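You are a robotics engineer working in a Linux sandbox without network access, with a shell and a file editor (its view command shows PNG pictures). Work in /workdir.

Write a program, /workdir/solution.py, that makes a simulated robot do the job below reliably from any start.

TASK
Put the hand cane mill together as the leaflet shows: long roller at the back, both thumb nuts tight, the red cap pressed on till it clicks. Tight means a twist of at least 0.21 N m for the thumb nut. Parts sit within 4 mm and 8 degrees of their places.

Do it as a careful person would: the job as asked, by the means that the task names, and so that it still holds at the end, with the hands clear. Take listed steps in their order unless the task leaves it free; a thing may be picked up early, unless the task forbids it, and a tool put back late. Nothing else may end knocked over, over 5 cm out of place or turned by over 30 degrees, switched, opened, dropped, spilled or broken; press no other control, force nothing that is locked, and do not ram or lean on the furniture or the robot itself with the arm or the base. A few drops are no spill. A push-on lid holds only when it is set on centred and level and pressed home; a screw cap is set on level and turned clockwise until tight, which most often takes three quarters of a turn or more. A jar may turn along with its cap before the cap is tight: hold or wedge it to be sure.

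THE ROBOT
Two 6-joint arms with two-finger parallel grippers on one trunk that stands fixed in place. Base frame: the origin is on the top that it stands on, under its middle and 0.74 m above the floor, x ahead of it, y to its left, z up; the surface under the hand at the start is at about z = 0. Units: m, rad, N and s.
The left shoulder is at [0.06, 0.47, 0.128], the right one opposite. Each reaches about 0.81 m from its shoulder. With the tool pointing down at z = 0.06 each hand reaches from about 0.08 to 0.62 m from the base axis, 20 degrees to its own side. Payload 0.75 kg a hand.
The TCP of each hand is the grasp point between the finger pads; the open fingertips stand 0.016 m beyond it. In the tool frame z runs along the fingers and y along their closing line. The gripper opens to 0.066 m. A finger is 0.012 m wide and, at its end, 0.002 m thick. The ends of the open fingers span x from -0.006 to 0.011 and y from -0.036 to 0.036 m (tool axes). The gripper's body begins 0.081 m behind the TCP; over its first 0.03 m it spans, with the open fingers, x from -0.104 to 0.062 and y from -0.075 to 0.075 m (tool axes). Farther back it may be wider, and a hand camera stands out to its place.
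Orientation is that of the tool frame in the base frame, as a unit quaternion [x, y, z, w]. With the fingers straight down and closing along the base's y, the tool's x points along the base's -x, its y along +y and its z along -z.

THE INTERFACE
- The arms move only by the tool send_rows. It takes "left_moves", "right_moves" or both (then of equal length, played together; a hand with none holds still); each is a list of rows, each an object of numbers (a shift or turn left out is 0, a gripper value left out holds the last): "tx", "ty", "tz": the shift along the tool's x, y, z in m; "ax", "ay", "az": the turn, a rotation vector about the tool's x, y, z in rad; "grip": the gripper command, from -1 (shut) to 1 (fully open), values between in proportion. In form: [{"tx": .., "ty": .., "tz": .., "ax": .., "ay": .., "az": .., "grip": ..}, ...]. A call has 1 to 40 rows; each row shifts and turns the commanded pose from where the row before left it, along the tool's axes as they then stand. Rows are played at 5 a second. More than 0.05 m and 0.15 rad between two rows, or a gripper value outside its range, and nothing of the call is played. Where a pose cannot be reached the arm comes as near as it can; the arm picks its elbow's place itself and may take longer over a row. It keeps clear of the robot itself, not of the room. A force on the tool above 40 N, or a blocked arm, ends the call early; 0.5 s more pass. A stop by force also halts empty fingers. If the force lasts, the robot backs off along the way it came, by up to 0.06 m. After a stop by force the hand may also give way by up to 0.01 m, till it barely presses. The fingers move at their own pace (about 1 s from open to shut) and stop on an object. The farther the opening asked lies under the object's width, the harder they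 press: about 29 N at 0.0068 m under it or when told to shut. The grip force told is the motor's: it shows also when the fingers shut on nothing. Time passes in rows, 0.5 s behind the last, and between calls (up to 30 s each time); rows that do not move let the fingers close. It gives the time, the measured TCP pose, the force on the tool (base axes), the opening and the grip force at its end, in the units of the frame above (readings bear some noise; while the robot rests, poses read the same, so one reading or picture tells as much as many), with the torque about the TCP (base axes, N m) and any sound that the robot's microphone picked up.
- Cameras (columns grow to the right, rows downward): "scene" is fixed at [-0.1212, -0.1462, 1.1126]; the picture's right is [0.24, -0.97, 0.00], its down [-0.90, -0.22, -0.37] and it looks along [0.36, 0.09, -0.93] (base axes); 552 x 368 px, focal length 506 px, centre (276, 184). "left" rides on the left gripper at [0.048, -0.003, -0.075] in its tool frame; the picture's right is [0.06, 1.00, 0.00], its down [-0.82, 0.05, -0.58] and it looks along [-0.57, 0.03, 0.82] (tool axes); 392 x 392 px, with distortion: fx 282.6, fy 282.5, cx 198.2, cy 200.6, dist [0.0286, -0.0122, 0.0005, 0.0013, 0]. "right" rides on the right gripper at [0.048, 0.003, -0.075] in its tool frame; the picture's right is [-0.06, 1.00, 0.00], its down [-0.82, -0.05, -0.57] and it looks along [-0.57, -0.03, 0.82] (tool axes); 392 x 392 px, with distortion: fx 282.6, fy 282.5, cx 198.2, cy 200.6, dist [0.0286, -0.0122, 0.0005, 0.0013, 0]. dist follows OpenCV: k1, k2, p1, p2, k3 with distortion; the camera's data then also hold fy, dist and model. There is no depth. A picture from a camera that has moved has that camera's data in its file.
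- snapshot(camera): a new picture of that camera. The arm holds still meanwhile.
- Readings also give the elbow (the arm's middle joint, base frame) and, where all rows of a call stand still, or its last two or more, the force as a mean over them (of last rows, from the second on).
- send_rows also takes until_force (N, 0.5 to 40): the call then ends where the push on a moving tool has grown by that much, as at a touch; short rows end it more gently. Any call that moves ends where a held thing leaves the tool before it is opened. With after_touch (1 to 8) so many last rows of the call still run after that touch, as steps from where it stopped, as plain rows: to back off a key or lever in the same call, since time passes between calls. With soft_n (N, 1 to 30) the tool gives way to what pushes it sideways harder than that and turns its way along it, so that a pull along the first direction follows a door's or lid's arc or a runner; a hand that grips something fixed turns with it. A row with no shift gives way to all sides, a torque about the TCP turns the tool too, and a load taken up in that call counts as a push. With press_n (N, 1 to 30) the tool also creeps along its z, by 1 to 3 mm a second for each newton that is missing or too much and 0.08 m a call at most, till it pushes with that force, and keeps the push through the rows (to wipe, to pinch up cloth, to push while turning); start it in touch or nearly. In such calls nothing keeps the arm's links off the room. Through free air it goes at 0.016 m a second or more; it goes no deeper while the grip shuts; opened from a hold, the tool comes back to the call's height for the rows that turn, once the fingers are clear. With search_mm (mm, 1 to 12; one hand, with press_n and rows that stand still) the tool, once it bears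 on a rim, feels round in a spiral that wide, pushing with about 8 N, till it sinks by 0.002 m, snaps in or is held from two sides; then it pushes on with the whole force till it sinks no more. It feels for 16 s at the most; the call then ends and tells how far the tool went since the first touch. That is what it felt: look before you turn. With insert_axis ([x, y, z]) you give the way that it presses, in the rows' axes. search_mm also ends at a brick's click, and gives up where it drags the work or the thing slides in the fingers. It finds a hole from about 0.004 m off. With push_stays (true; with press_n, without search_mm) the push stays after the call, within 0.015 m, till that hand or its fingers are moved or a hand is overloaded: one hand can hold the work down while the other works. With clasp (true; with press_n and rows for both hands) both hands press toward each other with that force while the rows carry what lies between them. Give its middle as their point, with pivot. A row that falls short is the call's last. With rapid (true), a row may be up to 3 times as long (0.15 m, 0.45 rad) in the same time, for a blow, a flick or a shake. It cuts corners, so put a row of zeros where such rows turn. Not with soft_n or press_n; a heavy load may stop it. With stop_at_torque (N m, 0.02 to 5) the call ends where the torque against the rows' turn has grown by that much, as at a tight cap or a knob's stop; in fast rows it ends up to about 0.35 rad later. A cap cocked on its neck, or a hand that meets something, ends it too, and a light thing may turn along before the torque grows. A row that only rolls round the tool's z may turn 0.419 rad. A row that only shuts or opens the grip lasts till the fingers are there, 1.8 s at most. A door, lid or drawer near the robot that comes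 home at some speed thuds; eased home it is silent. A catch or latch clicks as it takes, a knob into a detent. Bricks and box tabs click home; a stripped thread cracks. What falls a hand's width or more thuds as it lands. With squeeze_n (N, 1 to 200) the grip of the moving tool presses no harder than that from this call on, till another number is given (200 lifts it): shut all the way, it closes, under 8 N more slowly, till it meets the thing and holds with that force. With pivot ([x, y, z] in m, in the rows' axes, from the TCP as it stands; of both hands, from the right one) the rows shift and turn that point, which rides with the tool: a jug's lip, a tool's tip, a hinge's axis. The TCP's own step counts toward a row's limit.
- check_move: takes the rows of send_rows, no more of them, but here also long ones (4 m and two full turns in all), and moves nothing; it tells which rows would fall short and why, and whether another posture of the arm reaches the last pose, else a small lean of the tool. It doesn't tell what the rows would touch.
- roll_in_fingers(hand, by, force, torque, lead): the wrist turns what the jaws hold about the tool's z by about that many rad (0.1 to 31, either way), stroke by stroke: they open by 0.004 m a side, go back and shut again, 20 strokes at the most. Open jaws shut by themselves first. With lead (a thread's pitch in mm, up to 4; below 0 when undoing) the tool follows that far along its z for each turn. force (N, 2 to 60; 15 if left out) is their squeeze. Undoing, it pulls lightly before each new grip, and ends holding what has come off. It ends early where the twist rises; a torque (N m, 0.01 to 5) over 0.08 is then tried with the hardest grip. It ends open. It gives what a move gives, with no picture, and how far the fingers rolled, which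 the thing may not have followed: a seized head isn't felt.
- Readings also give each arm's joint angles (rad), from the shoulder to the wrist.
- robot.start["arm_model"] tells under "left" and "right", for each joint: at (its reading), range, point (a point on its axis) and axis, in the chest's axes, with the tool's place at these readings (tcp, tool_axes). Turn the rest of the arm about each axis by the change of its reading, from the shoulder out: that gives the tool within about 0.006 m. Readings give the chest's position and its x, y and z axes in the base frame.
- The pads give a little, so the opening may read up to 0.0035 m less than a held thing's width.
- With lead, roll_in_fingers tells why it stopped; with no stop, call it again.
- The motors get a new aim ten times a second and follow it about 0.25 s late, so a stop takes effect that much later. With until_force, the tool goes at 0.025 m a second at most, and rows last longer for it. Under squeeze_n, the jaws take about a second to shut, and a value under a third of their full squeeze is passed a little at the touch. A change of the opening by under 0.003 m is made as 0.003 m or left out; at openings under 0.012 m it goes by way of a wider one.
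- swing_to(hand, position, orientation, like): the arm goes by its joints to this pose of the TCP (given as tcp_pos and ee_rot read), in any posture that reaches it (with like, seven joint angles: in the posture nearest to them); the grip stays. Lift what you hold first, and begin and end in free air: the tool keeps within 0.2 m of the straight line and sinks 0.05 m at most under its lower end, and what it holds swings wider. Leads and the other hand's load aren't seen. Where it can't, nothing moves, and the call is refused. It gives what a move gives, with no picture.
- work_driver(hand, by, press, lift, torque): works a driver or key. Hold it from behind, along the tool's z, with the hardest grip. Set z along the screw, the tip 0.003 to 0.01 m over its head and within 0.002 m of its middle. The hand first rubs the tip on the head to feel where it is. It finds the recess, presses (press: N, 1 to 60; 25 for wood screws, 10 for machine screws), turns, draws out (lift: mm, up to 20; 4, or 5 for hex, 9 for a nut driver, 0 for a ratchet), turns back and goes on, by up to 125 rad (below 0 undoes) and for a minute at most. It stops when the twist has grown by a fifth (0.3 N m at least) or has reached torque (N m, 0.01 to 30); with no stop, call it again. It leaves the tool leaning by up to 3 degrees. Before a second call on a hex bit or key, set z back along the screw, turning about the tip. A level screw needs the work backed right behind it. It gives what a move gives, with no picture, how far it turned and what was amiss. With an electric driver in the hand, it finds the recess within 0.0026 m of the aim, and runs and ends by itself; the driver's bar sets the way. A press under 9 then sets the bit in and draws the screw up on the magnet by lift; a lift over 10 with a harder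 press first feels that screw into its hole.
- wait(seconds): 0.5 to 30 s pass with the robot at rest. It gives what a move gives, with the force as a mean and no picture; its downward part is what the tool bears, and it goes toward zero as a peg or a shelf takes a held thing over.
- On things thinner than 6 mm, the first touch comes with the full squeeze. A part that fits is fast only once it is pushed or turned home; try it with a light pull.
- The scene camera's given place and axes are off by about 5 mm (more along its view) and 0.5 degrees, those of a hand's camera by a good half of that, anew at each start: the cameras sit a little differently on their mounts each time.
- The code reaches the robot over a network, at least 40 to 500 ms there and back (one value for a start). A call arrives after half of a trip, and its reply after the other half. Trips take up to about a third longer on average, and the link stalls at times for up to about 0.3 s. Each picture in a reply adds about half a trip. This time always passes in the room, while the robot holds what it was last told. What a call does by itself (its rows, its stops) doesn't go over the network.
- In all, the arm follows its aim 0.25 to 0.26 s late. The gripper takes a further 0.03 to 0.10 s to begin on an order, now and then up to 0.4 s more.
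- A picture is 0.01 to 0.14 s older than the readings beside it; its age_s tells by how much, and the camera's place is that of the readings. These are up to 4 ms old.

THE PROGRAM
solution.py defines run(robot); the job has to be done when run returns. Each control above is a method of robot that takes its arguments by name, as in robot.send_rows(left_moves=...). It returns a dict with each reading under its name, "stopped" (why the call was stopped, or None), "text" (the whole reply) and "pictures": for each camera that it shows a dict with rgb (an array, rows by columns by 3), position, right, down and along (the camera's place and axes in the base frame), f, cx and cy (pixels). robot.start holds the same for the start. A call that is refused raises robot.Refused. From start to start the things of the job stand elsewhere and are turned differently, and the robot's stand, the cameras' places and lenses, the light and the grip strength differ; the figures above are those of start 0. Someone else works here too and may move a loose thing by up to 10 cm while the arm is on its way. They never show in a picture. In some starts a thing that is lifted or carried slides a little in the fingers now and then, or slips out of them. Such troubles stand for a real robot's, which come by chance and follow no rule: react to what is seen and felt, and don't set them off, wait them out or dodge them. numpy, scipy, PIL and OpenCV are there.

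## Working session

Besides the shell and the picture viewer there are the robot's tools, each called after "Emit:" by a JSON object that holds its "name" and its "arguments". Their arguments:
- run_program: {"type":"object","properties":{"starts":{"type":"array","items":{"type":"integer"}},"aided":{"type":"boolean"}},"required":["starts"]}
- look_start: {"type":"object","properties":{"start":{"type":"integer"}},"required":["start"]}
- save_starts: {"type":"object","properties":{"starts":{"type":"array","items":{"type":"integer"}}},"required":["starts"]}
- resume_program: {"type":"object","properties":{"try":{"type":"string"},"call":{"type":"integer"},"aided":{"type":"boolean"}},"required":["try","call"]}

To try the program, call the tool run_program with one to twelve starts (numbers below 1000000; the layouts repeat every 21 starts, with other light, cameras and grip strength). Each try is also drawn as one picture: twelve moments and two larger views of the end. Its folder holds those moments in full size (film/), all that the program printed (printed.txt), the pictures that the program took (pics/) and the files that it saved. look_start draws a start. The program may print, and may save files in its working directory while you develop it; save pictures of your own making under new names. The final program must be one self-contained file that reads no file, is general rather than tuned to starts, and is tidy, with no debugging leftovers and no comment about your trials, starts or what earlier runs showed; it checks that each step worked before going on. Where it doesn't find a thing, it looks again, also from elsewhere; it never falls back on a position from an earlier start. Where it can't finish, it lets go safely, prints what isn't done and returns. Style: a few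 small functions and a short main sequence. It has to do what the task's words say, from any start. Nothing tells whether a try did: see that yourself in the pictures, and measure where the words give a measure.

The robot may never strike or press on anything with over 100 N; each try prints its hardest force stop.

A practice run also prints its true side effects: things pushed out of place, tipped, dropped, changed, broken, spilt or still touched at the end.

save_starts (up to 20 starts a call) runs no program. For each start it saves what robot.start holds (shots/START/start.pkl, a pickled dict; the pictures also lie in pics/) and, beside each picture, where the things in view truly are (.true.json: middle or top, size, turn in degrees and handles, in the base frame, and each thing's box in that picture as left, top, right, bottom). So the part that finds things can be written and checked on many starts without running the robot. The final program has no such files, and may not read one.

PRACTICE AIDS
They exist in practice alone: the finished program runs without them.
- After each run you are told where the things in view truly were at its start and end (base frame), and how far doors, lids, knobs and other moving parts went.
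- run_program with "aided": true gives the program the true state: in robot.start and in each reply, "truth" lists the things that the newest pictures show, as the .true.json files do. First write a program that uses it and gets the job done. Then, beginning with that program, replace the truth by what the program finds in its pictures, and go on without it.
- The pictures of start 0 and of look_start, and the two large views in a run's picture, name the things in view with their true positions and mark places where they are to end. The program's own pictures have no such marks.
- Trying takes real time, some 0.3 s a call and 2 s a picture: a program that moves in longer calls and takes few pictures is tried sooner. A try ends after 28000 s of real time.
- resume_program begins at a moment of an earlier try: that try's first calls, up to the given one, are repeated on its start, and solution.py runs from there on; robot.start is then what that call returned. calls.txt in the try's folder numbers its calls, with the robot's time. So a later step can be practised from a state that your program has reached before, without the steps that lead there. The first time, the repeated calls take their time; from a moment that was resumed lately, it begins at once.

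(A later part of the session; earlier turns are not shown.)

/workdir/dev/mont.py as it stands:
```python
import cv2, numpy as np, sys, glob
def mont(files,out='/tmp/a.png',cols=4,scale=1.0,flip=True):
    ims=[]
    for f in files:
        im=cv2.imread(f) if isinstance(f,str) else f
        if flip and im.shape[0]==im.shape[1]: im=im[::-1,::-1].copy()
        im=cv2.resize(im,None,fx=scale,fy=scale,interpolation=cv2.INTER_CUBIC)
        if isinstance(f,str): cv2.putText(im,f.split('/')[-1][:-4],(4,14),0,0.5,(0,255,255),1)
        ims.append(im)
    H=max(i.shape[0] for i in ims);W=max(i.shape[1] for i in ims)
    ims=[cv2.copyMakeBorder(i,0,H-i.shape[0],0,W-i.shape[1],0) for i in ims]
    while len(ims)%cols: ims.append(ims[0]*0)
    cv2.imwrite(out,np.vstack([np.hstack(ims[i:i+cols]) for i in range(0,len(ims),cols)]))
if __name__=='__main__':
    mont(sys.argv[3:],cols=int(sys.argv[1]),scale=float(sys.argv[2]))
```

```bash
cd /workdir; cat src/a_geometry.py src/c_parts.py src/f_bench.py
```

```text
"""Puts the hand cane mill together. Lengths are in mm, angles in rad, poses are 4 x 4 matrices."""
import copy
import itertools
from collections import namedtuple
from contextlib import contextmanager, suppress
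from functools import cached_property, lru_cache, partial

import cv2
import numpy as np
from scipy.optimize import least_squares, linear_sum_assignment
from scipy.spatial import ConvexHull
from scipy.spatial.transform import Rotation

DEG = np.pi / 180
inv, norm = np.linalg.inv, np.linalg.norm


class Trouble(Exception):
    """A step did not go as planned."""


class Lost(Exception):
    """The job can't be finished."""


# ---------------------------------------------------------------- poses

def frame(shift=(0, 0, 0), turn=(0, 0, 0)):
    pose = np.eye(4)
    pose[:3, :3] = cv2.Rodrigues(np.array(turn, float))[0]
    pose[:3, 3] = shift
    return pose


def spin(angle, at=(0, 0, 0)):
    return frame(at, (0, 0, angle))


def turns(pose, step, end=360):
    return [pose @ spin(angle * DEG) for angle in np.arange(0, end, step)]


def above(pose, height):
    return frame((0, 0, height)) @ pose


def apply(pose, points):
    return np.asarray(points) @ pose[:3, :3].T + pose[:3, 3]


def nudge(step):
    return frame(step[:3], step[3:])


def gap(a, b):
    """The shift and turn, in a's axes, that lead from pose a to pose b."""
    step = inv(a) @ b
    return np.r_[step[:3, 3], Rotation.from_matrix(step[:3, :3]).as_rotvec()]


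def wrap(angle, period=2 * np.pi):
    return (angle + period / 2) % period - period / 2


def yaw_of(pose):
    return np.arctan2(pose[1, 0] - pose[0, 1], pose[0, 0] + pose[1, 1])


def tilt_of(pose):
    return np.arccos(np.clip(pose[2, 2], -1, 1))


def length(vectors):
    return np.sqrt(np.einsum('...i,...i', vectors, vectors))


def unit(vectors):
    return vectors / (length(vectors)[..., None] + 1e-12)


def tool_axes(heading, lean):
    """Fingers down, leaning toward the heading, closing across it; the camera is on the rear side."""
    return spin(heading) @ frame(turn=(0, np.pi - lean, 0))


# ---------------------------------------------------------------- the mill's parts

FLOOR = 30
BEARINGS = [(0, 22.6), (-39.85, -0.45), (39.85, -0.45)]
STUDS = [(-105.3, 11.25), (105.3, 11.25)]
CUP_SEAT = (0, -33)
PLATE_Y = 11.4


def roller(top, *extra):
    return Shape(rod((6.5, 0), (7.5, 1), (7.5, 17)), rod((21.3, 17), (22, 17.7), (22, 73.7), (21.3, 74.4)),
                 rod((7.5, 74.4), (7.5, 88.6)), Solid(np.r_[square(9.9, 88.6), square(9.9, top - 1), square(8, top)]), *extra,
                 marks=[(circle(21.3, 74.4), ANY), (circle(21.3, 17), ANY)])


def gear(top):
    flank = [(18, 2.7), (20.5, 2.6), (23, 2.1), (25.9, 0.8)]
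    tooth = [(r, -w, 11.8) for r, w in flank] + [(r, w, 11.8) for r, w in flank[::-1]]
    teeth = np.vstack([apply(spin(k * 30 * DEG), tooth) for k in range(12)])
    blades = [box((18, 25.5), (-0.8, 0.8), (0, 11.8), UNSEEN).moved(spin(k * 30 * DEG)) for k in range(12)]
    return Shape(rod((18, 0), (18, 11.8), cue=UNSEEN), rod((13, 11.8), (13, top)), *blades,
                 marks=[(teeth, ANY), (square(10.5, top), DARK)], under=[(teeth * [1, 1, 0], ANY), (square(10.5, 0), DARK)])


SHAPES = {
    'foot': Shape(box((-134.9, 134.9), (-60.9, 60.9), (3.6, FLOOR), UNSEEN),
                  *[box((-134.9, 134.9), (y * 56.2, y * 60.9), (FLOOR, 35), UNSEEN) for y in (-1, 1)],
                  *[box((x * 130.2, x * 134.9), (-60.9, 60.9), (FLOOR, 35), UNSEEN) for x in (-1, 1)],
                  *[rod((3.9, FLOOR), (3.9, 120), (2.9, 121), at=stud) for stud in STUDS],
                  skins=[box((-134.9, 134.9), (-60.9, 60.9), (3.6, 35), GREEN)],
                  marks=[(circle(11.3, FLOOR, *at), DARK) for at in BEARINGS]
                  + [(circle(17.2, FLOOR, *CUP_SEAT), DARK)]),
    'bush': Shape(rod((10.2, 0), (11, .8), (11, 13.5), cue=BRASS), rod((16, 13.5), (16, 21.9), (15.4, 22.5), cue=BRASS),
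                  marks=[(circle(9.2, 22.5), ANY), (circle(15.7, 22.3), ANY)], under=[(circle(8, 0), ANY)]),
    'cup': Shape(rod((14, 0), (16, 2), (16, 29.3), (15.3, 30)), marks=[(circle(12.9, 30), DARK)]),
    'short roller': roller(104),
    'long roller': roller(128.5, rod((3.4, 128.5), (3.4, 137.7), (1.8, 140))),
    'spacer': Shape(rod((11, 0), (11, 69)), marks=[(circle(11, 69), LIGHT), (circle(5, 69), DARK)],
                    under=[(circle(11, 0), ANY), (circle(5, 0), DARK)]),
    'plate': Shape(box((-123, 123), (-27, 27), (0, 8), GREEN),
                   marks=[(circle(8.1, 8, x, y - PLATE_Y), ANY) for x, y in BEARINGS]
                   + [(circle(4.5, 8, x, y - PLATE_Y), ANY) for x, y in STUDS]),
    'nut': Shape(rod((11, 0), (11, 6), cue=DARK), rod((15.9, 6), (15.9, 16), cue=DARK),
                 marks=[(circle(4, 16), DARK), (circle(15.8, 16), DARK)], under=[(circle(4, 0), DARK)]),
    'gear': gear(15),
    'drive gear': gear(24),
    'crank': Shape(rod((14, 0), (14, 16), cue=GREEN), box((-7.5, 7.5), (0, 86), (0, 6.5), GREEN),
                   rod((7.3, 6.5), (10.8, 14), (10.8, 58), (7.9, 63), at=(0, 76.5), cue=BRASS),
                   marks=[(square(10.4, 16), DARK)]),
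    'cap': Shape(rod((10, 0), (10, 14), (7.5, 17), cue=RED), under=[(circle(3.6, 0), DARK)]),
    'rack': Shape(box((-118, 118), (-29, 29), (0, 19), BRASS), marks=[(circle(8.6, 19, x), DARK) for x in (-82, 0, 82)]),
    'plate rest': Shape(box((-95, 95), (-38, 38), (0, 8))),
    'leaflet': Shape(Solid([(x, y, z) for x, z in ((0, 0), (140, 275), (170, 0)) for y in (-210, 210)], UNSEEN),
                     marks=[(np.array([(-1, 210, 0), (-1, -210, 0), (139, -210, 275), (139, 210, 275)]), ANY)]),
    'wall': Shape(box((0, 100), (-800, 800), (0, 600))),
    'unexplored': Shape(box((-100, 800), (-800, 800), (0, 135))),
}

# How a part is held: its width there, how far down the fingertips go, the hand's headings, and whether on flats.
Hold = namedtuple('Hold', 'width tips headings flats', defaults=(range(0, 360, 15), False))
HOLDS = {'cup': Hold(32, 19), 'bush': Hold(32, 16), 'spacer': Hold(22, 48), 'nut': Hold(32, 6), 'cap': Hold(20, 4),
         'short roller': Hold(10, 90, (0, 180, 90, 270), True), 'long roller': Hold(10, 108, (0, 180, 90, 270), True),
         'plate': Hold(54, 1, (0, 180), True), 'gear': Hold(52, 2.5, range(0, 360, 30)), 'drive gear': Hold(26, 14.5),
         'crank': Hold(28, 8, (0, 180, 15, 195, -15, 165, 30, 210, -30, 150))}
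UPTURNED_HOLDS = {'cup': Hold(32, 19), 'bush': Hold(32, 1.5), 'nut': Hold(32, 2), 'cap': Hold(20, 6),
                  'gear': Hold(52, 5, range(0, 360, 30)), 'drive gear': Hold(52, 14, range(0, 360, 30))}
ROLLERS = 'short roller', 'long roller'

# How a thing is found: how many there are, its tint, the height that it stands at, and its turns in degrees.
Kind = namedtuple('Kind', 'count tint height turns')
ROUND, ANY_TURN = [0], np.arange(0, 360, 7.5)
KINDS = {'leaflet': Kind(1, ANY, 0, range(-30, 31, 4)), 'foot': Kind(1, GREEN, 0, ANY_TURN),
         'plate': Kind(1, GREEN, 14, ANY_TURN), 'rack': Kind(1, BRASS, 0, ANY_TURN[:24]),
         'crank': Kind(1, GREEN, 0, ANY_TURN), 'drive gear': Kind(1, BRASS, 0, [0, 10, 20]),
         'bush': Kind(3, BRASS, 0, ROUND), 'cap': Kind(1, RED, 0, ROUND), 'nut': Kind(2, ANY, 0, ROUND),
         'gear': Kind(2, ANY, 0, [0, 10, 20]), 'cup': Kind(1, ANY, 0, ROUND), 'spacer': Kind(2, ANY, 0, ROUND),
         'long roller': Kind(1, ANY, 0, ROUND), 'short roller': Kind(2, ANY, 0, ROUND)}
MAY_LIE = {'spacer'}, {*ROLLERS}
RACK_FLOOR = 7

# The tilts, in degrees, at which a thing may come to rest after a fall, and the heights of the mill's flat tops.
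FALLEN = {**dict.fromkeys(UPTURNED_HOLDS, (0, 90, 180)), **dict.fromkeys(('spacer', *ROLLERS), (0, 90)),
          'bush': (0, 69, 90, 180), 'crank': (0, 90, -90)}
DECKS = FLOOR, 107

# A roller's flutes help to tell it from other things, though not to fix its place.
FLUTES = [(np.array([point, point + [0, 0, 45]]), ANY) for point in circle(22.1, 23, sides=8)]
LOOKS = SHAPES | {name: Shape(*SHAPES[name].solids, marks=SHAPES[name].marks + FLUTES) for name in ROLLERS}


# ---------------------------------------------------------------- the bench: what stands where, and moving over it

FIXTURES = [(Shape(rod((60, 0), (60, 75)), rod((35, 75), (35, 600))), frame()),
            *[(Shape(rod((105, 0), (105, 12)), rod((70, 12), (70, 150))), frame((60, y, 0))) for y in (-470, 470)]]


class Thing:
    def __init__(self, name, pose, lost=False):
        self.name, self.pose, self.lost = name, pose, lost
        self.known = self.fitted = False

    @property
    def shape(self):
        return SHAPES[self.name]

    @property
    def middle(self):
        return apply(self.pose, self.shape.core)

    @property
    def top(self):
        return apply(self.pose, self.shape.points)[:, 2].max()

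    @property
    def bottom(self):
        return apply(self.pose, self.shape.points)[:, 2].min()

    @property
    def lying(self):
        return 1 < tilt_of(self.pose) < 2.3

    @property
    def swings(self):
        """Whether the thing is heavy enough to swing upright when it is lifted by its top end."""
        return self.lying and self.name in ROLLERS

    @property
    def upturned(self):
        return tilt_of(self.pose) >= 2.3 and self.name in UPTURNED_HOLDS

    @property
    def hold(self):
        return (UPTURNED_HOLDS if self.upturned else HOLDS)[self.name]

    def give_up(self):
        """Notes that the thing must be looked for again, and ends what is being done."""
        self.lost = True
        raise Trouble('the %s is not where it should be' % self.name)


class Bench:
    def __init__(self, robot):
        self.robot = robot
        self.arms = [Arm(robot, 'left'), Arm(robot, 'right')]
        self.things = []

    @property
    def foot(self):
        for thing in self.things:
            if thing.name == 'foot':
                return thing
        raise Trouble('the foot does not show')

    def other(self, arm):
        return self.arms[arm is self.arms[0]]

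    def nearest(self, point):
        return min(self.arms, key=lambda arm: norm(arm.shoulder - point))

    def loose(self, name=None):
        """The parts, or those of one name, that are not yet on the mill."""
        return [thing for thing in self.things if thing.name in HOLDS and not thing.fitted and name in (None, thing.name)]

    def missing(self, name):
        return KINDS[name].count - sum(thing.name == name for thing in self.things)

    def standing(self, *omit):
        """All things that no hand holds, as (shape, pose)."""
        omit += tuple(arm.held for arm in self.arms)
        return [(thing.shape, thing.pose) for thing in self.things if thing not in omit]

    def obstacles(self, arm, *omit):
        other = self.other(arm)
        return self.standing(*omit) + FIXTURES + other.bodies(other.joints)

    def room(self, arm, path, obstacles):
        """The least clearance on the way from where the arm is through a list of joint angles."""
        least = 30
        for a, b in zip([arm.joints, *path], path):
            for angles in np.linspace(a, b, int(abs(b - a) @ [30, 30, 20, 10, 10, 5]) + 2)[1:]:
                least = min(least, clearance(arm.bodies(angles), obstacles), arm.base_room(arm.forward(angles)) + 20)
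        return least

    def routes(self, arm, goal):
        """Ways to a pose: straight there, over the tallest of the loose things, or in a bow round the robot's trunk."""
        start, end, lowest = arm.pose, arm.solve(goal), 0
        if norm((goal - start)[:2, 3]) < 100:
            yield [end]
        else:
            lowest = start[2, 3] - arm.lowest + 15 + max((thing.top for thing in self.loose() if thing is not arm.held), default=0)
        heights, ahead = sorted({max(z, lowest) for z in (130, 190, 250, 320, 400)}), frame((130, 0, 0))
        for tucked, z in itertools.product((None, 300), heights):
            yield [raised(arm, start, z), raised(arm, start, z, tucked), raised(arm, goal, z, tucked), raised(arm, goal, z), end]
        for z, low in itertools.product(heights, (190, 130, 0)):
            yield [raised(arm, start, low), raised(arm, ahead @ start, z), raised(arm, ahead @ goal, z), raised(arm, goal, low), end]

    def travel(self, arm, goal):
        """Takes the tool to a pose in free air, over whatever is in the way."""
        if not arm.reaches(goal):
            raise Trouble('a pose is out of reach')
        obstacles = self.obstacles(arm)
        needed = min(20, *(clearance(arm.bodies(angles), obstacles) - 2 for angles in (arm.joints, arm.solve(goal))))
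        for route in self.routes(arm, goal):
            if self.room(arm, route, obstacles) >= needed:
                return arm.follow(route, 25 if arm.held else 35)
        raise Trouble('no free way for the %s arm' % arm.side)

    def lift(self, arm, z):
        """Raises a hand till it and its load are above a height."""
        if arm.lowest < z - 5:
            arm.follow([raised(arm, arm.pose, arm.pose[2, 3] + rise) for rise in np.linspace(0, z - arm.lowest, 6)[1:]], 15, False)

    def park(self, arm):
        side = np.sign(arm.shoulder[1])
        rest = frame((270, 540 * side, 310)) @ tool_axes(0.3 * side, 0)
        if norm(gap(arm.pose, rest)[:3]) > 30:
            self.travel(arm, rest)

    def mill(self, *omit):
        """The foot and what has been put on it, as one shape."""
        return merged([(thing.shape, inv(self.foot.pose) @ thing.pose) for thing in self.things
                       if (thing.fitted or thing is self.foot) and thing not in omit])

    def move_mill(self, pose):
        shift = pose @ inv(self.foot.pose)
        for thing in self.things:
            if thing.fitted or thing is self.foot:
                thing.pose = shift @ thing.pose


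def raised(arm, pose, z, radius=None):
    """Joint angles that hold the tool at height z or more over a pose, drawn in to a radius or as its reach asks."""
    pose, outward = above(pose, max(0, z - pose[2, 3])), (pose[:3, 3] - arm.shoulder) * [1, 1, 0]
    for pull in np.arange(max(0, norm(outward) - (radius or np.inf)), 400, 15):
        if arm.reaches(frame(-pull * unit(outward)) @ pose):
            return arm.solve(frame(-pull * unit(outward)) @ pose)
    return arm.solve(frame(arm.shoulder + [0, 0, z - 128] + 300 * unit(outward)) @ tool_axes(bearing(arm, pose[:3, 3]), 0.3))


def bearing(arm, point):
    return np.arctan2(point[1] - arm.shoulder[1], point[0] - arm.shoulder[0])


def viewpoint(arm, target, distance, heading, slant):
    """The tool pose from which the hand's camera sees the target in the middle, looking slant off the vertical."""
    pose = tool_axes(heading, slant - 35 * DEG)
    camera = pose @ arm.mount
    return frame(target - distance * camera[:3, 2] - camera[:3, 3]) @ pose


def viewpoints(bench, arm, target, distances):
    """Free poses for looking at a point, the handiest first."""
    for aside, distance, slant in itertools.product((0, -.6, .6, -1.3, 1.3), distances, (.45, .2, .75, .95)):
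        goal = viewpoint(arm, np.array(target), distance, bearing(arm, target) + aside, slant)
        if arm.reaches(goal, 0.03) and clearance(arm.bodies(arm.solve(goal)), bench.obstacles(arm)) > 25:
            yield goal


def varied(arm, goals, count):
    """Those of the goals whose joint angles are as unlike each other as can be."""
    goals = list(goals)
    angles, chosen = np.reshape([arm.solve(goal) for goal in goals], (-1, 6)) * [2, 1, 1, 1, 1, .3], [0][:len(goals)]
    while len(chosen) < min(count, len(goals)):
        chosen.append(norm(angles[:, None] - angles[chosen], axis=2).min(1).argmax())
    return [goals[i] for i in sorted(chosen, key=lambda i: angles[i, 5])]


def tour(bench, arm, goals):
    """Pictures from those of the poses that the arm can get to."""
    bench.park(bench.other(arm))
    views = []
    for goal in goals:
        with suppress(Trouble):
            bench.travel(arm, goal)
            views.append(arm.look())
    return views
```

```bash
cd /workdir; cat dev/exp_bush.py; cat dev/stub.sh; cat dev/lib.py; cat dev/build.py; cat dev/s.sh
```

```text
import sys; sys.path.insert(0,'/workdir/dev')
from lib import *
import lib
def which(robot):
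    p=robot.start['pictures']['scene']['position']
    for d in glob.glob('/workdir/runs/032_start*'):
        if norm(np.array(json.load(open(d+'/pics/000_scene.json'))['position'])-p)<1e-3: return d
def fresh(robot):
    d=which(robot); f=min(glob.glob(d+'/state/*.pkl'),key=lambda s:int(s.split('/')[-1][:-4]))
    A,T=pickle.load(open(f,'rb')); b=Bench(robot)
    for a,v in zip(b.arms,A):
        for k in('zero','shift','shoulder','mount'): setattr(a,k,v[k])
        a.read(robot.start); a.aim=a.forward(a.angles); a.rezero()
    for v in T: t=Thing(v['name'],v['pose']); vars(t).update(v); b.things.append(t)
    for a in b.arms: b.lift(a,165)
    for a in b.arms: b.park(a)
    return b
def creep(self,poses,pace=3):
    here,aim,aims=self.joints,self.solve(self.aim),[]
    for pose in poses:
        there=self.solve(pose); rows=int(norm((pose-self.forward(here))[:3,3])/pace)+1
        way=np.where(abs(there-here)>3e-4,np.sign(there-here),self.way)
        aim=aim+self.lag(there,way)-self.lag(here,self.way)
        aims+=[self.forward(aim+(there-here)*k/rows) for k in range(1,rows+1)]
        aim,here,self.way=aim+there-here,there,way
    if not self.send(aims+2*aims[-1:]): raise Trouble('stopped short')
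Arm.creep=creep
def astray(arm,seat): return np.r_[(arm.load-seat)[:3,3],Rotation.from_matrix((arm.load@inv(seat))[:3,:3]).as_rotvec()]
def steered(arm,shift,turn=0):
    wrist=apply(arm.pose,-LINKS[5]); x,y,z=arm.load[:3,3]-wrist
    return frame(wrist,((turn*x-shift[1])/z,(shift[0]+turn*y)/z,turn))@frame(-wrist)@arm.pose
def sink(arm,seat,height,shift):
    goal=steered(arm,shift); goal=above(goal,min(-0.3,seat[2,3]+height-(goal@arm.grasp)[2,3]))
    arm.creep([goal]); at=astray(arm,seat)
    return at,arm.load[2,3]-(goal@arm.grasp)[2,3]
def axes(arm):
    y=unit(arm.pose[:2,1]); return np.array([[-y[1],y[0]],y])
def T(arm):
    L=[x for x in tlist(DBG.get('truth')) if NAMES.get(x['name'],x['name'])==arm.held.name]
    if not L: return ''
    x=min(L,key=lambda x:norm(np.array(x['centre'])*1000-arm.pose[:3,3])); return f"T z{x['centre'][2]*1000:.0f} t{x['tilt']}"
def show(tag,arm,at,*k): log(' ',tag,axes(arm)@at[:2],round(at[2],1),'F',arm.force,*k,T(arm))
def regrip(b,arm,grasp0,place):
    seat=b.foot.pose@place
    arm.grip(opening(arm.held,6)); arm.grasp=arm.first_grasp=grasp0
    arm.move(above(seat,2)@inv(grasp0),3,False); arm.move(seat@inv(grasp0),3); arm.grip(0)
    arm.move(above(arm.pose,26),6,False); check_load(b,arm,arm.look()); arm.first_grasp=arm.grasp
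def trial(b,arm,place,ledge,method,err,grasp0):
    arm.move(above(b.foot.pose@place,ledge+12)@inv(arm.grasp),6)
    watch(b,arm,place,12); seat=b.foot.pose@place; at=astray(arm,seat); show('top',arm,at)
    if norm(at[:2])>4: arm.move(above(seat,ledge+12)@inv(arm.grasp),3); at=astray(arm,seat)
    spot=err@axes(arm)
    for h in(6.5,3): at,lag=sink(arm,seat,ledge+h,spot-at[:2]); show('air',arm,at,round(lag,1))
    watch(b,arm,place,6); seat=b.foot.pose@place; at=astray(arm,seat); show('seen',arm,at)
    f0=arm.force[2]; total=0; used=0
    while at[2]>ledge-3.5:
        at,lag=sink(arm,seat,at[2]-1.1,(spot-at[:2])*(at[2]>ledge+.5)); total+=lag; show('step',arm,at,round(total,1),round(arm.force[2]-f0,1))
        if total+(arm.force[2]-f0)/2.5>2.6:
            if used>=3: break
            used+=1; before=at[2]
            if method=='builtin':
                arm.read(arm.robot.send_rows(**{arm.side+'_moves':[{}]*5},press_n=8,search_mm=4,insert_axis=(-arm.pose[2,:3]).tolist()))
                arm.rezero(); at=astray(arm,seat); show('search',arm,at); break
            if method=='lines':
                x=(0,1.4,-1.4)[used-1]; P=[(0,2.5),(x,2.5),(x,0),(x,-2.5),(0,-2.5),(0,0)]
            else:
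                r=(1.2,2.2,3)[used-1]; P=[*circle(r,0,sides=8)[:,:2],(r,0),(0,0)]
            base=spot-at[:2] if method=='linesx' else 0
            arm.creep([steered(arm,np.array(p)@axes(arm)+base) for p in P],1.3); at=astray(arm,seat); total-=before-at[2]; show('wiggle',arm,at,round(total,1),round(arm.force[2]-f0,1))
            if total+(arm.force[2]-f0)/2.5>2.6: total=2.6-(arm.force[2]-f0)/2.5-1.2
    ok=at[2]<ledge-3.5
    if ok and at[2]>1:
        at,lag=sink(arm,seat,-0.5,(0,0)); show('home',arm,at,round(lag,1)); ok=at[2]<3
    log('TRIAL',method,err,'ok' if ok else 'FAIL','wiggles',used,T(arm))
    if not ok:
        flat=frame((np.sign(place[0,3]+1e-3)*(75 if abs(place[0,3])>5 else 22),0 if abs(place[0,3])>5 else 35,30))@spin(yaw_of(place))
        arm.move(above(arm.pose,10),3,False); arm.move(above(b.foot.pose@flat,8)@inv(arm.grasp),6); arm.move(above(b.foot.pose@flat,0)@inv(arm.grasp),3,False)
        regrip(b,arm,grasp0,flat)
    else: regrip(b,arm,grasp0,place)
def main(robot):
    b=fresh(robot); step=STEPS[1]; rng=np.random.default_rng(int(abs(b.foot.pose[0,3])*100))
    plan=fetch(b,b.loose('bush'),Goal(partial(seats_for,b,step),28)); arm=plan.arm; place=inv(b.foot.pose)@plan.seat
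    carry_over(b,arm,place,25); grasp0=plan.grasp; log('PLACE',place[:3,3],'reach',norm(arm.pose[:2,3]-arm.shoulder[:2]),'joints',arm.joints)
    for k in range(18):
        a=rng.uniform(0,6.28); err=(0,1.5,2.3)[k//3%3]*np.array([np.cos(a),np.sin(a)])
        log('== trial',k,f"t{DBG['time']:.0f}")
        try: trial(b,arm,place,13.5,('lines','circles','builtin')[k%3],err,grasp0)
        except Trouble as t:
            log('TROUBLE',t)
            if not arm.holding: break
def run(robot):
    try: main(Spy(robot))
    except Exception:
        import traceback; log('CRASH',traceback.format_exc())
printf "import sys; sys.path.insert(0,'/workdir/dev')\nfrom lib import run\n" > /workdir/solution.py
import glob,os,sys
for f in sorted(glob.glob('/workdir/src/[a-z]_*.py')):
    exec(compile(open(f).read(),f,'exec'),globals())
import json,pickle,time
from mont import mont
np.set_printoptions(precision=2,suppress=True,linewidth=200)
def cam_of(p):
    U,_,V=np.linalg.svd(np.array([p['right'],p['down'],p['along']]).T); T=frame(np.array(p['position'])*1000); T[:3,:3]=U@V; return T
def load_pic(path):
    d=json.load(open(path[:-4]+'.json')); d['rgb']=cv2.imread(path)[:,:,::-1].copy(); return d
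def load(path):
    d=load_pic(path); return View(d,cam_of(d))
COLS=((0,255,255),(255,0,255),(255,255,0),(0,0,255),(0,255,0),(255,128,0))
def overlay(view,items,scale=2,screens=(),text='',normals=False):
    im=cv2.resize(view.image[:,:,::-1].copy(),None,fx=scale,fy=scale,interpolation=cv2.INTER_CUBIC)
    for k,(shape,pose) in enumerate(items):
        _,_,px,n,c=view.edges(shape,pose,[s for s in screens if s[0] is not shape],4)
        for (u,v),m in zip(px,n):
            p=(int((u+.5)*scale),int((v+.5)*scale)); cv2.circle(im,p,1 if scale>=2 else 0,COLS[k%6],-1)
            if normals: cv2.line(im,p,(int(p[0]+6*m[0]),int(p[1]+6*m[1])),COLS[k%6])
    if im.shape[0]==im.shape[1]: im=im[::-1,::-1].copy()
    if text: cv2.putText(im,text,(4,14),0,0.5,(0,255,255),1)
    return im
def sheet(ims,cols=4,scale=1.0,out='/tmp/a.png'): mont(ims,out,cols,scale,flip=False)
NAMES={'mill foot':'foot','strainer cup':'cup','bearing plate':'plate','thumb nut':'nut','crank cap':'cap'}
def truth_pose(t):
    n=NAMES.get(t['name'],t['name'])
    if n not in SHAPES: return n,None
    c=np.array(t['centre'])*1000; sh=SHAPES[n]; R=spin((t['yaw']-90*(n=='crank'))*DEG)
    mid={'foot':np.array([0,-8,60.5])}.get(n,sh.middle)
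    if t['tilt']>45: R=R@frame(turn=(0,np.pi/2,0))
    T=frame(c-R[:3,:3]@mid)@R
    if t['tilt']<5 and abs(T[2,3])<1.5: T[2,3]=0
    return n,T
def truth_things(bench,truth):
    for t in (truth['things'] if isinstance(truth,dict) else truth):
        n,T=truth_pose(t)
        if T is not None and not any(o.name==n and norm(o.pose[:3,3]-T[:3,3])<15 for o in bench.things):
            bench.things.append(Thing(n,T))
DBG={'n':0,'on':False,'calls':0}
def name_of(shape): return next((k for k,v in SHAPES.items() if v is shape),'?')
def dbg(view,items,text,screens=()):
    if not DBG['on']: return
    os.makedirs('dbg',exist_ok=True); DBG['n']+=1
    cv2.imwrite(f"dbg/{DBG['n']:04d}.jpg",overlay(view,items,2,screens,f"{DBG['n']} c{DBG['calls']} {text}"))
_fit=fit
def fit(views,shape,guess,sigma,*a,**k):
    r=_fit(views,shape,guess,sigma,*a,**k)
    if DBG['on'] and views:
        dbg(views[-1],[(shape,r.pose)],f'{name_of(shape)} q{r.quality:.2f} n{r.count}',k.get('screens',()))
    return r
def log(*a):
    with open('log.txt','a') as f: print(f"c{DBG['calls']} #{DBG['n']}",*a,file=f)
TIMES={}; T0=time.time()
def times(): print('wall',round(time.time()-T0),'cpu',round(time.process_time()),{k:(n,round(t)) for k,(n,t) in TIMES.items()})
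class Spy:
    def __init__(s,robot): s.r=robot; s.start=robot.start; s.Refused=robot.Refused; DBG['on']=True
    def __getattr__(s,name):
        def call(**k):
            t0=time.time(); r=getattr(s.r,name)(**k); DBG['calls']+=1; e=TIMES.setdefault(name,[0,0]); e[0]+=1; e[1]+=time.time()-t0
            DBG['time']=r.get('time_s',DBG.get('time'))
            if r.get('truth'):
                DBG['truth']=r['truth']
                for t in tlist(r['truth']): DBG.setdefault('seen',{})[t['name'],*np.round(t['centre'],2)]=t
            with open('calls.pkl','ab') as f: pickle.dump((name,k,{a:b for a,b in r.items() if a!='pictures'}),f)
            extra=[l for l in r['text'].split('\n') if not l.startswith(('stops so far','truth','left_','right_','time_s','chest','left joints','right joints'))]
            if extra and name!='snapshot': log('   ROBOT',name,' / '.join(extra)[:600])
            return r
        return call

UNITS=np.array([1,1,1,DEG,DEG,DEG])
def tlist(T): return [] if not T else T['things'] if isinstance(T,dict) else T
def tr(name):
    T=tlist(DBG.get('truth')); f=[x for x in T if x['name']=='mill foot']
    if not f: return None
    F=truth_pose(f[0])[1]; P=[(apply(inv(F),np.array(x['centre'])*1000),x) for x in T if NAMES.get(x['name'],x['name'])==name]
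    return [(p.round(1).tolist(),round(x['yaw']-f[0]['yaw'])%360,x['tilt']) for p,x in P if abs(p[0])<140 and abs(p[1])<70]
def checkpoint(b):
    os.makedirs('state',exist_ok=True)
    keep=('zero','shift','way','shoulder','mount','aim','drift','angles','width','clicks')
    pickle.dump(([{k:getattr(a,k) for k in keep} for a in b.arms],[dict(vars(t)) for t in b.things]),open(f"state/{DBG['calls']}.pkl",'wb'))
    return f"t{DBG.get('time',0):.0f} cpu{time.process_time():.0f}"
def restore(robot,path):
    A,T=pickle.load(open(path,'rb'))
    robot.start.setdefault('pictures',{})
    for s in('left','right'): robot.start['pictures'][s]=dict(position=[0,0,0],right=[1,0,0],down=[0,1,0],along=[0,0,1])
    b=Bench(robot)
    for a,v in zip(b.arms,A): vars(a).update(v)
    for v in T: t=Thing(v['name'],v['pose']); vars(t).update(v); b.things.append(t)
    return b
def pack(view): return dict(rgb=view.image,f=view.focal[0],fy=view.focal[1],cx=view.centre[0]+.5,cy=view.centre[1]+.5,dist=view.dist),view.camera
def quiet(f):
    def g(*a,**k):
        on=DBG['on']; DBG['on']=False
        try: return f(*a,**k)
        finally: DBG['on']=on
    return g
def record(kind,bench,arm,view,**k):
    with open('views.pkl','ab') as f: pickle.dump(dict(kind=kind,view=pack(view),side=arm.side,pose=arm.pose,width=arm.width,grasp=arm.grasp,first=arm.first_grasp,held=bench.things.index(arm.held) if arm.held else None,things=[dict(vars(t)) for t in bench.things],call=DBG['calls'],truth=DBG.get('truth'),**k),f)
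_check_load=quiet(check_load)
def check_load(bench,arm,view):
    record('load',bench,arm,view)
    try: return _check_load(bench,arm,view)
    finally: dbg(view,[(arm.held.shape,arm.load)],'load '+arm.held.name,bench.standing())
_check_mill=check_mill
def check_mill(bench,arm,view,span):
    record('mill',bench,arm,view,span=span); return _check_mill(bench,arm,view,span)
_look=Arm.look
def look(self): DBG['view']=_look(self); return DBG['view']
Arm.look=look
_sight=quiet(sight)
def sight(bench,arm,thing,span,sigma):
    before=thing.pose,thing.known
    try: return _sight(bench,arm,thing,span,sigma)
    finally:
        record('sight',bench,arm,DBG['view'],thing=bench.things.index(thing),before=before,span=span,sigma=sigma)
        dbg(DBG['view'],[(thing.shape,thing.pose)],'sight '+thing.name,bench.standing(thing))
def audit(b):
    o=''
    for t in DBG.get('seen',{}).values():
        n,P=truth_pose(t)
        if P is None: continue
        c=[x for x in b.things if x.name==n and x.lying==(tilt_of(P)>1) and norm(x.middle-apply(P,x.shape.core))<(50 if x.lying else 15)]
        if not c: o+=f' MISSING {n}{P[:3,3].round()}'
        elif n in('plate','crank','foot') and abs(wrap(yaw_of(c[0].pose@inv(P))))>.1: o+=f' YAW {n} {wrap(yaw_of(c[0].pose@inv(P)))/DEG:.0f}'
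    log('AUDIT',len(b.things),o)
_explore=quiet(explore)
def explore(b): _explore(b); audit(b)
look_again=quiet(look_again)
_settle=settle
def settle(views,shape,guess,screens):
    r=_settle(views,shape,guess,screens)
    with open('examine.pkl','ab') as f: pickle.dump(dict(views=[(pack(v),[(sh.points,v.camera@p) for sh,p in v.screens]) for v in views],name=name_of(shape),guess=guess,screens=[(name_of(a),p) for a,p in screens if name_of(a)!='?'],truth=DBG.get('truth'),call=DBG['calls']),f)
    DBG['on']=True
    for v in views: dbg(v,[(shape,r.pose)],f'examine q{r.quality:.2f}',screens)
    DBG['on']=False
    return r
_run=run
def run(robot):
    try: _run(Spy(robot))
    except Exception:
        import traceback; log('CRASH',traceback.format_exc()); raise
    finally:
        import resource; log('END',DBG.get('time'),time.process_time(),resource.getrusage(0).ru_maxrss//1024,'MB')
import glob,re,ast
s='\n'.join(open(f).read().rstrip('\n')+'\n' for f in sorted(glob.glob('/workdir/src/[a-z]_*.py')))
s=re.sub(r'(?m)^ *log\(.*\n','',s)
s=re.sub(r'\n{4,}','\n\n\n',s)
ast.parse(s)
assert not re.search(r'\b(UNITS|tr|checkpoint|log)\b',s.replace('np.log','')),'leftover'
open('/workdir/solution.py','w').write(s); print(len(s.split('\n')),'lines')
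#!/bin/bash
# s.sh RUNDIR-prefix [from] [to] [exclude]   full log between calls
cd /workdir; r=$(ls -d runs/$1 | tail -1); grep -v "${4:-zzzz}" $r/log.txt | awk -v a=${2:-0} -v b=${3:-99999} '{c=substr($1,2)+0} c>=a && c<=b' | tr -s ' ' | sed 's/\[ /[/g; s/\(\.[0-9]\)[0-9]\( \|\]\)/\1\2/g; s/np.float64//g' | cut -c1-${W:-150}
```

```bash
cd /workdir; cat src/g_finding.py src/h_explore.py
```

```text
# ---------------------------------------------------------------- finding things in pictures

TABLE = (-40, -740), (700, 740)
Candidate = namedtuple('Candidate', 'score thing')


def resting_poses(name, tilt, floor):
    """The ways in which a thing may rest on a floor, tilted by so many degrees, with its core over the origin."""
    angles = range(0, 180 if name == 'spacer' else 360, 15) if tilt % 180 else KINDS[name].turns
    return [resting(SHAPES[name], spin(angle * DEG) @ frame(turn=(0, tilt * DEG, 0)), (0, 0, floor)) for angle in angles]


def levelled(shape, pose, rest):
    """A pose with the place and the turn of the first one, and the height and the lean of the second."""
    was, now = apply(rest, shape.core), apply(pose, shape.core)
    return spin(yaw_of(pose @ inv(rest)), (*now[:2], was[2])) @ frame(-was) @ rest


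def racked(pose, screens):
    """The pose, raised to the floor of the rack's holes if it stands in the rack."""
    inside = any(shape is SHAPES['rack'] and shape.distance((inv(place) @ pose)[None, :3, 3])[0] < 1 for shape, place in screens)
    return above(pose, RACK_FLOOR * (inside and tilt_of(pose) < 1))


def distances(screens, points, limit):
    """How far each point is from the nearest of the screens, up to a limit."""
    least = np.full(len(points), float(limit))
    for shape, pose in screens:
        local = apply(inv(pose), points)
        near = length(local - shape.middle) < shape.radius + limit
        least[near] = np.minimum(least[near], shape.distance(local[near]))
    return least


def likely_spots(views, tint, floor, height, spacing, screens, area):
    """Places on a floor that known things don't take up and that show the given tint, if there is one, at a height."""
    spots = np.mgrid[area[0][0]:area[1][0]:spacing, area[0][1]:area[1][1]:spacing, height:height + 1].reshape(3, -1).T
    if floor in DECKS:
        spots = spots[distances(screens, spots - [0, 0, height - floor], 3) < 3]
    if tint != ANY:
        votes = np.zeros(len(spots))
        for view in views:
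            seen = view.frames(spots)
            x, y = view.pixels(spots[seen]).round().astype(int).T
            votes[seen] += np.where(view.tints[tint][y, x], 1, -0.5 * view.free[y, x])
        spots = spots[votes > 0]
    margin = 3 if floor in DECKS else 12
    return spots[distances(screens, spots, margin) >= margin] * [1, 1, 0]


def best_views(views, points, screens):
    """Those views that show most of the points from near by."""
    merits = [view.sees(points, screens).mean() / norm(view.camera[:3, 3] - points[0]) for view in views]
    return [views[i] for i in np.argsort(merits)[::-1][:5] if merits[i] > 0.4 * max(merits)]


def best_spot(views, shape, rest, spots, blur):
    """The score and the pose of the spot at which a shape that rests in a given way meets the most edges."""
    middle, scores, count = spots.mean(0), np.zeros(len(spots)), 10
    for view in views:
        points, _, normals, cues = view.outline(shape, frame(middle) @ rest, 5 * blur)
        scores += view.support(view.pixels(points + (spots - middle)[:, None]), normals, cues, blur).sum(1)
        count += len(points)
    return scores.max() / np.sqrt(count), frame(spots[scores.argmax()]) @ rest


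def rough_poses(views, name, tilt, floor, spacing, screens, area):
    """The most promising poses of a thing in an area, three at one place at the most."""
    shape, rests, scored, kept = SHAPES[name], resting_poses(name, tilt, floor), [], []
    core = apply(rests[0], shape.core)
    spots = likely_spots(views, KINDS[name].tint, floor, core[2], spacing, screens, area)
    patches = np.unique(spots // (22 * spacing), axis=0, return_inverse=True)[1].ravel()
    for here in (spots[patches == patch] for patch in set(patches)):
        near = best_views(views, here[::len(here) // 8 + 1] + core, ())
        scored += [best_spot(near, LOOKS[name], rest, here, min(2.8, 0.4 * spacing)) for rest in rests if near]
    for _, pose in sorted(scored, key=lambda entry: -entry[0]):
        rivals = [other for other in kept if norm(apply(other, shape.core) - apply(pose, shape.core)) < 25]
        if len(kept) < 16 and len(rivals) < 3 and all(abs(gap(pose, other)) @ [1, 1, 1, 20, 20, 20] > 9 for other in rivals):
            kept.append(pose)
    return kept


def evidence(views, shape, pose, screens):
    """How far beyond chance the shape's outline meets edges in the views."""
    support = [view.support(*view.edges(shape, pose, screens, 6)[2:], 1.2) for view in views]
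    return sum(map(np.sum, support)) / np.sqrt(10 + sum(map(len, support)))


def candidates(views, name, tilt, floor, screens, area=TABLE):
    """The places at which a thing that rests on a floor at a given tilt fits the views best."""
    shape, lying = SHAPES[name], tilt % 180
    spacing = max(5 if lying else 3, round(shape.radius / 21))
    for rest in rough_poses(views, name, tilt, floor, spacing, screens, area):
        rest, spot = racked(rest, screens), apply(rest, shape.core) * [1, 1, 0]
        near = best_views(views, apply(rest, shape.core) + circle(20, 0, sides=6), screens)
        if lying:
            spots = spot + np.mgrid[-8:9:2, -8:9:2, :1].reshape(3, -1).T
            rest = max((best_spot(near, shape, spin((end + turn) * DEG) @ frame(-spot) @ rest, spots, 1.2)
                        for end in (0, 180) for turn in (-8, -4, 0, 4, 8)), key=lambda entry: entry[0])[1]
        pose = fit(near, shape, rest, (2 * spacing, 2 * spacing, spacing / 3, .008, .008, .15), frame(apply(rest, shape.core)),
                   spans=(3, 2) if lying else (min(8, spacing + 2), 4, 3, 2), screens=screens).pose
        yield Candidate(evidence(near, shape, pose, screens), Thing(name, levelled(shape, pose, rest)))


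def assign(wanted, found):
    """The best candidate for each of the wanted names, no two at one place."""
    places = [[] for _ in wanted]
    for candidate in sorted(found, key=lambda candidate: -candidate.score):
        place = next((place for place in places if place and norm((place[0].thing.middle - candidate.thing.middle)[:2]) < 30), None)
        places.append([candidate]) if place is None else place.append(candidate)
    table = [[next((candidate for candidate in place if candidate.thing.name == name), Candidate(0, None)) for place in places]
             for name in wanted]
    scores = np.array([[candidate.score for candidate in row] for row in table])
    log('FOUND', *[(wanted[r], round(float(scores[r, c]), 1)) for r, c in zip(*linear_sum_assignment(scores, maximize=True))])
    return [table[row][column] for row, column in zip(*linear_sum_assignment(scores, maximize=True))]


def locate(bench, views, names):
    """Adds the missing things of the given names to the bench, where they explain the views best."""
    wanted = [name for name in names for _ in range(bench.missing(name))]
    if not wanted:
        return
    screens = [(thing.shape, thing.pose) for thing in bench.things if thing.name in KINDS] + FIXTURES
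    found = [candidate for name in set(wanted) for candidate in candidates(views, name, 0, KINDS[name].height, screens)]
    weak = {name for name, candidate in zip(wanted, assign(wanted, found)) if candidate.score < 4.7}
    for family in MAY_LIE:
        for name in family & set(wanted) if family & weak else ():
            found += candidates([view.without(screens) for view in views], name, 90, 0, screens)
    bench.things += [candidate.thing for candidate in assign(wanted, found) if candidate.score > 2.7]


# ---------------------------------------------------------------- calibration

FOOT_POINTS = np.array([(x, y, FLOOR) for x in (-130, 0, 130) for y in (-58, 58)] + [(*stud, 120) for stud in STUDS])
READING_ERRORS = np.array([.04] * 6 + [2] * 3 + [.004] * 2)


def calibrate_camera(arm):
    """Finds where the camera sits on the hand, from the fingertips in its picture."""
    view = arm.look()
    view.screens = []
    tips = Shape(*fingers(arm.width, FINGER[:2]))
    found = fit([view], tips, arm.pose, [3, 3, 4, .004, .004, .004], view.camera, spans=(30, 15, 6, 3, 2, 2))
    arm.mount = inv(found.pose) @ view.camera


def sightings(bench, views, things, span):
    """Where points of the things show: numbers of view and thing, the point on the thing, and its direction in the view."""
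    for (v, view), (t, thing) in itertools.product(enumerate(views), enumerate(things)):
        whole = thing is bench.foot
        points = FOOT_POINTS if whole else thing.shape.core[None]
        points = points[view.frames(apply(thing.pose, points))]
        if len(points):
            screens = [(other.shape, other.pose) for other in things if other is not thing]
            found = fit([view], thing.shape, thing.pose, (15, 15, 15, .05, .05, .08) if whole else (15, 15, .1, .001, .001, .1),
                        start=slide(view, thing.shape, thing.pose, span, screens), screens=screens,
                        spans=(12, 8, 5, 3, 2, 2) if whole else (3, 2, 2))
            if found.quality > 0.5 and found.count > (150 if whole else 20):
                yield from ((v, t, point, unit(apply(inv(view.camera) @ found.pose, point))) for point in points)


def calibrate(bench, views, span):
    """Corrects both arms' readings and the places of the things so that all views agree."""
    things = [thing for thing in bench.things if thing.name in ('foot', *HOLDS)]
    seen = list(sightings(bench, views, things, span))
    if len(seen) < 12:
        raise Trouble('the foot does not show well enough')
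    which_view, which_thing, points, rays = map(np.array, zip(*seen))

    def unpack(values):
        errors = dict(zip(bench.arms, values[:22].reshape(2, -1) * READING_ERRORS))
        poses = [spin(turn / 20, thing.middle + [20 * x, 20 * y, 0]) @ frame(-thing.middle) @ thing.pose
                 for thing, (x, y, turn) in zip(things, values[22:].reshape(-1, 3))]
        return errors, np.array([view.arm.camera(view.angles, errors[view.arm]) for view in views]), np.array(poses)

    def misfit(values):
        _, cameras, poses = unpack(values)
        relative = inv(cameras)[which_view] @ poses[which_thing]
        expected = unit(np.einsum('nij,nj->ni', relative[:, :3, :3], points) + relative[:, :3, 3])
        return np.r_[(expected - rays)[:, :2].ravel() / 0.0015, values]

    errors, cameras, poses = unpack(least_squares(misfit, np.zeros(22 + 3 * len(things)), loss='soft_l1', ftol=1e-3).x)
    for arm in bench.arms:
        arm.correct(errors[arm])
    for view, camera in zip(views, cameras):
        view.camera = camera
    for thing, pose in zip(things, poses):
        thing.pose = pose
    log('CAL', len(seen), [(arm.zero / DEG, arm.shift) for arm in bench.arms])


# ---------------------------------------------------------------- looking over the table

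SURVEY = np.array([(220, 640, 0), (380, 620, 0), (300, 540, 0), (460, 460, 0), (400, 380, 0), (440, 280, 0), (300, 300, 0),
                   (360, 160, 0), (300, 0, 0), (140, 220, 0), (100, 140, 0)])
OFFSETS = (0, 0, 0), (70, 40, 0), (-60, -50, 0)
SQUARE_END = Shape(Solid(np.r_[square(9.9, 93), square(9.9, 104)]))
LONG_END = Shape(Solid(np.r_[square(9.9, 106), square(9.9, 128)]), rod((3.4, 128.5), (3.4, 137.7), (1.8, 140)))


@contextmanager
def keeping_high(bench):
    """Keeps the hands above anything that may stand on the table."""
    for arm in bench.arms:
        bench.lift(arm, 165)
    slab = Thing('unexplored', frame())
    bench.things.append(slab)
    try:
        yield
    finally:
        bench.things.remove(slab)


def overview(bench):
    for arm in bench.arms:
        bench.park(arm)
    picture = bench.robot.snapshot(camera='scene')['pictures']['scene']
    return View(picture, camera_pose(picture), [body for arm in bench.arms for body in arm.bodies(arm.joints)])


def look_at(bench, arm, targets):
    return tour(bench, arm, [goal for target in targets for goal in itertools.islice(viewpoints(bench, arm, target, (330, 380)), 1)])


def survey(bench, arm, offset):
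    return look_at(bench, arm, (SURVEY + offset) * [1, np.sign(arm.shoulder[1]), 1])


def look_round(bench, arm, target, distances, count):
    return tour(bench, arm, varied(arm, viewpoints(bench, arm, target, distances), count))


def tell_rollers(bench):
    """Looks closely at the rollers to tell which is the long one, and which way round those that lie are."""
    rollers, lengths = [thing for thing in bench.loose() if thing.name in ROLLERS], []
    for roller in rollers:
        ends = [roller.pose, end_for_end(roller.shape, roller.pose)][:1 + roller.lying]
        screens, scores = bench.standing(roller), np.zeros((len(ends), 2))
        for view in look_round(bench, bench.nearest(roller.middle), roller.middle + 20 * roller.pose[:3, 2], (190, 240, 290), 3):
            for row, end in zip(scores, ends):
                pose = refit(view, SHAPES['short roller'], end, 8, (3, 3, 1, .01, .01, .03), screens).pose
                row += [max(evidence([view], shape, turned, screens) for turned in turns(pose, 22.5, 90))
                        for shape in (SQUARE_END, LONG_END)]
        best = (scores[:, 0] + scores[:, 1].clip(0)).argmax()
        log('ROLLER', roller.name, roller.middle, scores.ravel())
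        roller.pose = ends[best]
        lengths.append(scores[best, 1])
    for k, roller in enumerate(rollers):
        roller.name = ROLLERS[int(k == np.argmax(lengths))]


def explore(bench):
    """Calibrates the arms and their cameras, and finds everything on the table."""
    for arm in bench.arms:
        calibrate_camera(arm)
        arm.rezero()
    with keeping_high(bench):
        for _ in range(3):
            locate(bench, [overview(bench)], ('leaflet', 'foot'))
            if not bench.missing('leaflet') + bench.missing('foot'):
                break
        else:
            raise Trouble('the foot or the leaflet does not show')
        bench.things += [Thing('wall', thing.pose @ frame((225, 0, 0))) for thing in bench.things if thing.name == 'leaflet']
        views = [view for arm in bench.arms for view in
                 look_round(bench, arm, bench.foot.middle, (260, 310, 360, 420), 6) + survey(bench, arm, OFFSETS[0])]
        calibrate(bench, views, 40)
        locate(bench, views, [name for name, kind in KINDS.items() if kind.tint != ANY])
        calibrate(bench, views, 14)
        locate(bench, views, KINDS)
        for offset in OFFSETS[1:]:
            if any(map(bench.missing, KINDS)):
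                views += [view for arm in bench.arms for view in survey(bench, arm, offset)]
                locate(bench, views, KINDS)
    tell_rollers(bench)
    bench.things += [Thing('plate rest', above(plate.pose, -plate.bottom)) for plate in bench.loose('plate')]
    bench.things += [Thing(name, frame((300, 0, 0)), lost=True) for name in HOLDS for _ in range(bench.missing(name))]


# ---------------------------------------------------------------- finding what has fallen or been moved

def attitudes(shape, pose):
    """Poses round the given one, and round that turned end for end, with the shape's core at the origin."""
    step = min(np.pi / 8, 9 / shape.radius)
    wobbles = [frame(turn=ring * step * np.array([np.cos(way), np.sin(way), 0])) for ring in range(5)
               for way in np.linspace(0, 2 * np.pi, round(2 * np.pi * np.sin(ring * step) / step) or 1, endpoint=False)]
    return [frame(-apply(end, shape.core)) @ end @ frame(shape.core) @ wobble @ frame(-shape.core)
            for end in (pose, end_for_end(shape, pose)) for wobble in wobbles]


def settle(views, shape, guess, screens):
    """The pose near a guess that fits close views best, however the shape lies."""
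    spots, fits = apply(guess, shape.core) + np.mgrid[-12:13:3, -12:13:3, -15:10:4].reshape(3, -1).T, []
    for _, pose in sorted((best_spot(views, shape, attitude, spots, 2.5) for attitude in attitudes(shape, guess)),
                          key=lambda entry: -entry[0])[:14]:
        pose = fit(views, shape, pose, (4, 4, 4, .2, .2, .2), frame(apply(pose, shape.core)), spans=(7, 5, 3, 3, 2), screens=screens).pose
        each = [fit([view], shape, pose, (1, 1, 1, .01, .01, .01), spans=(3, 2), screens=screens) for view in views]
        count = sum(found.count for found in each)
        fits.append(Fit(pose, sum(found.quality * found.count for found in each) / (count + 20), count))
    return max(fits, key=lambda found: found.quality)


def examine(bench, thing, screens):
    """Looks at a thing from close by and from several sides to settle its pose. False if it isn't there."""
    views = look_round(bench, bench.nearest(thing.middle), thing.middle, (190, 240, 290), 4)
    if len(views) < 2:
        return False
    found = settle(views, thing.shape, thing.pose, screens)
    log('EXAMINE', thing.name, thing.middle, round(found.quality, 2), found.count, apply(found.pose, thing.shape.core), round(tilt_of(found.pose) / DEG))
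    thing.pose = found.pose
    if KINDS[thing.name].turns is ROUND:
        thing.pose = thing.pose @ spin(np.arctan2(-thing.pose[2, 1], -thing.pose[2, 0]))
    return found.quality > 0.45


def searches(bench, spot):
    """More and more pictures, with the area that they cover: first round a spot, then of the whole table."""
    with keeping_high(bench):
        views = look_at(bench, bench.nearest(spot), [spot, *spot + circle(75, 0, sides=4)])
    yield views, (spot - 150, spot + 150)
    for offset in OFFSETS:
        with keeping_high(bench):
            views += [view for arm in bench.arms for view in survey(bench, arm, offset)]
        yield views, TABLE


def look_again(bench, thing):
    """Finds a thing that isn't where it was, on the table or on the mill."""
    whole, tried = thing is bench.foot, []
    screens = [(other.shape, other.pose) for other in bench.things
               if other.name in KINDS and not (other.lost or whole and other.fitted)] + FIXTURES
    rests = list(itertools.product(FALLEN.get(thing.name, [0]), {0, KINDS[thing.name].height, *DECKS * (not whole)}))
    for views, area in searches(bench, thing.middle * [1, 1, 0]):
        found = [candidate for rest in rests for candidate in candidates(views, thing.name, *rest, screens, area)]
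        enough = len(tried) + 3
        for score, guess in sorted(found, key=lambda candidate: -candidate.score):
            if score > 2.7 and len(tried) < enough and all(norm(guess.middle - other) > 20 for other in tried):
                log('CANDIDATE', round(score, 1), guess.middle, round(tilt_of(guess.pose) / DEG))
                tried.append(guess.middle)
                if whole:
                    bench.move_mill(guess.pose)
                thing.pose = guess.pose
                if whole or examine(bench, thing, screens):
                    thing.lost = thing.known = False
                    return
    raise Lost('the %s does not show anywhere' % thing.name)
```

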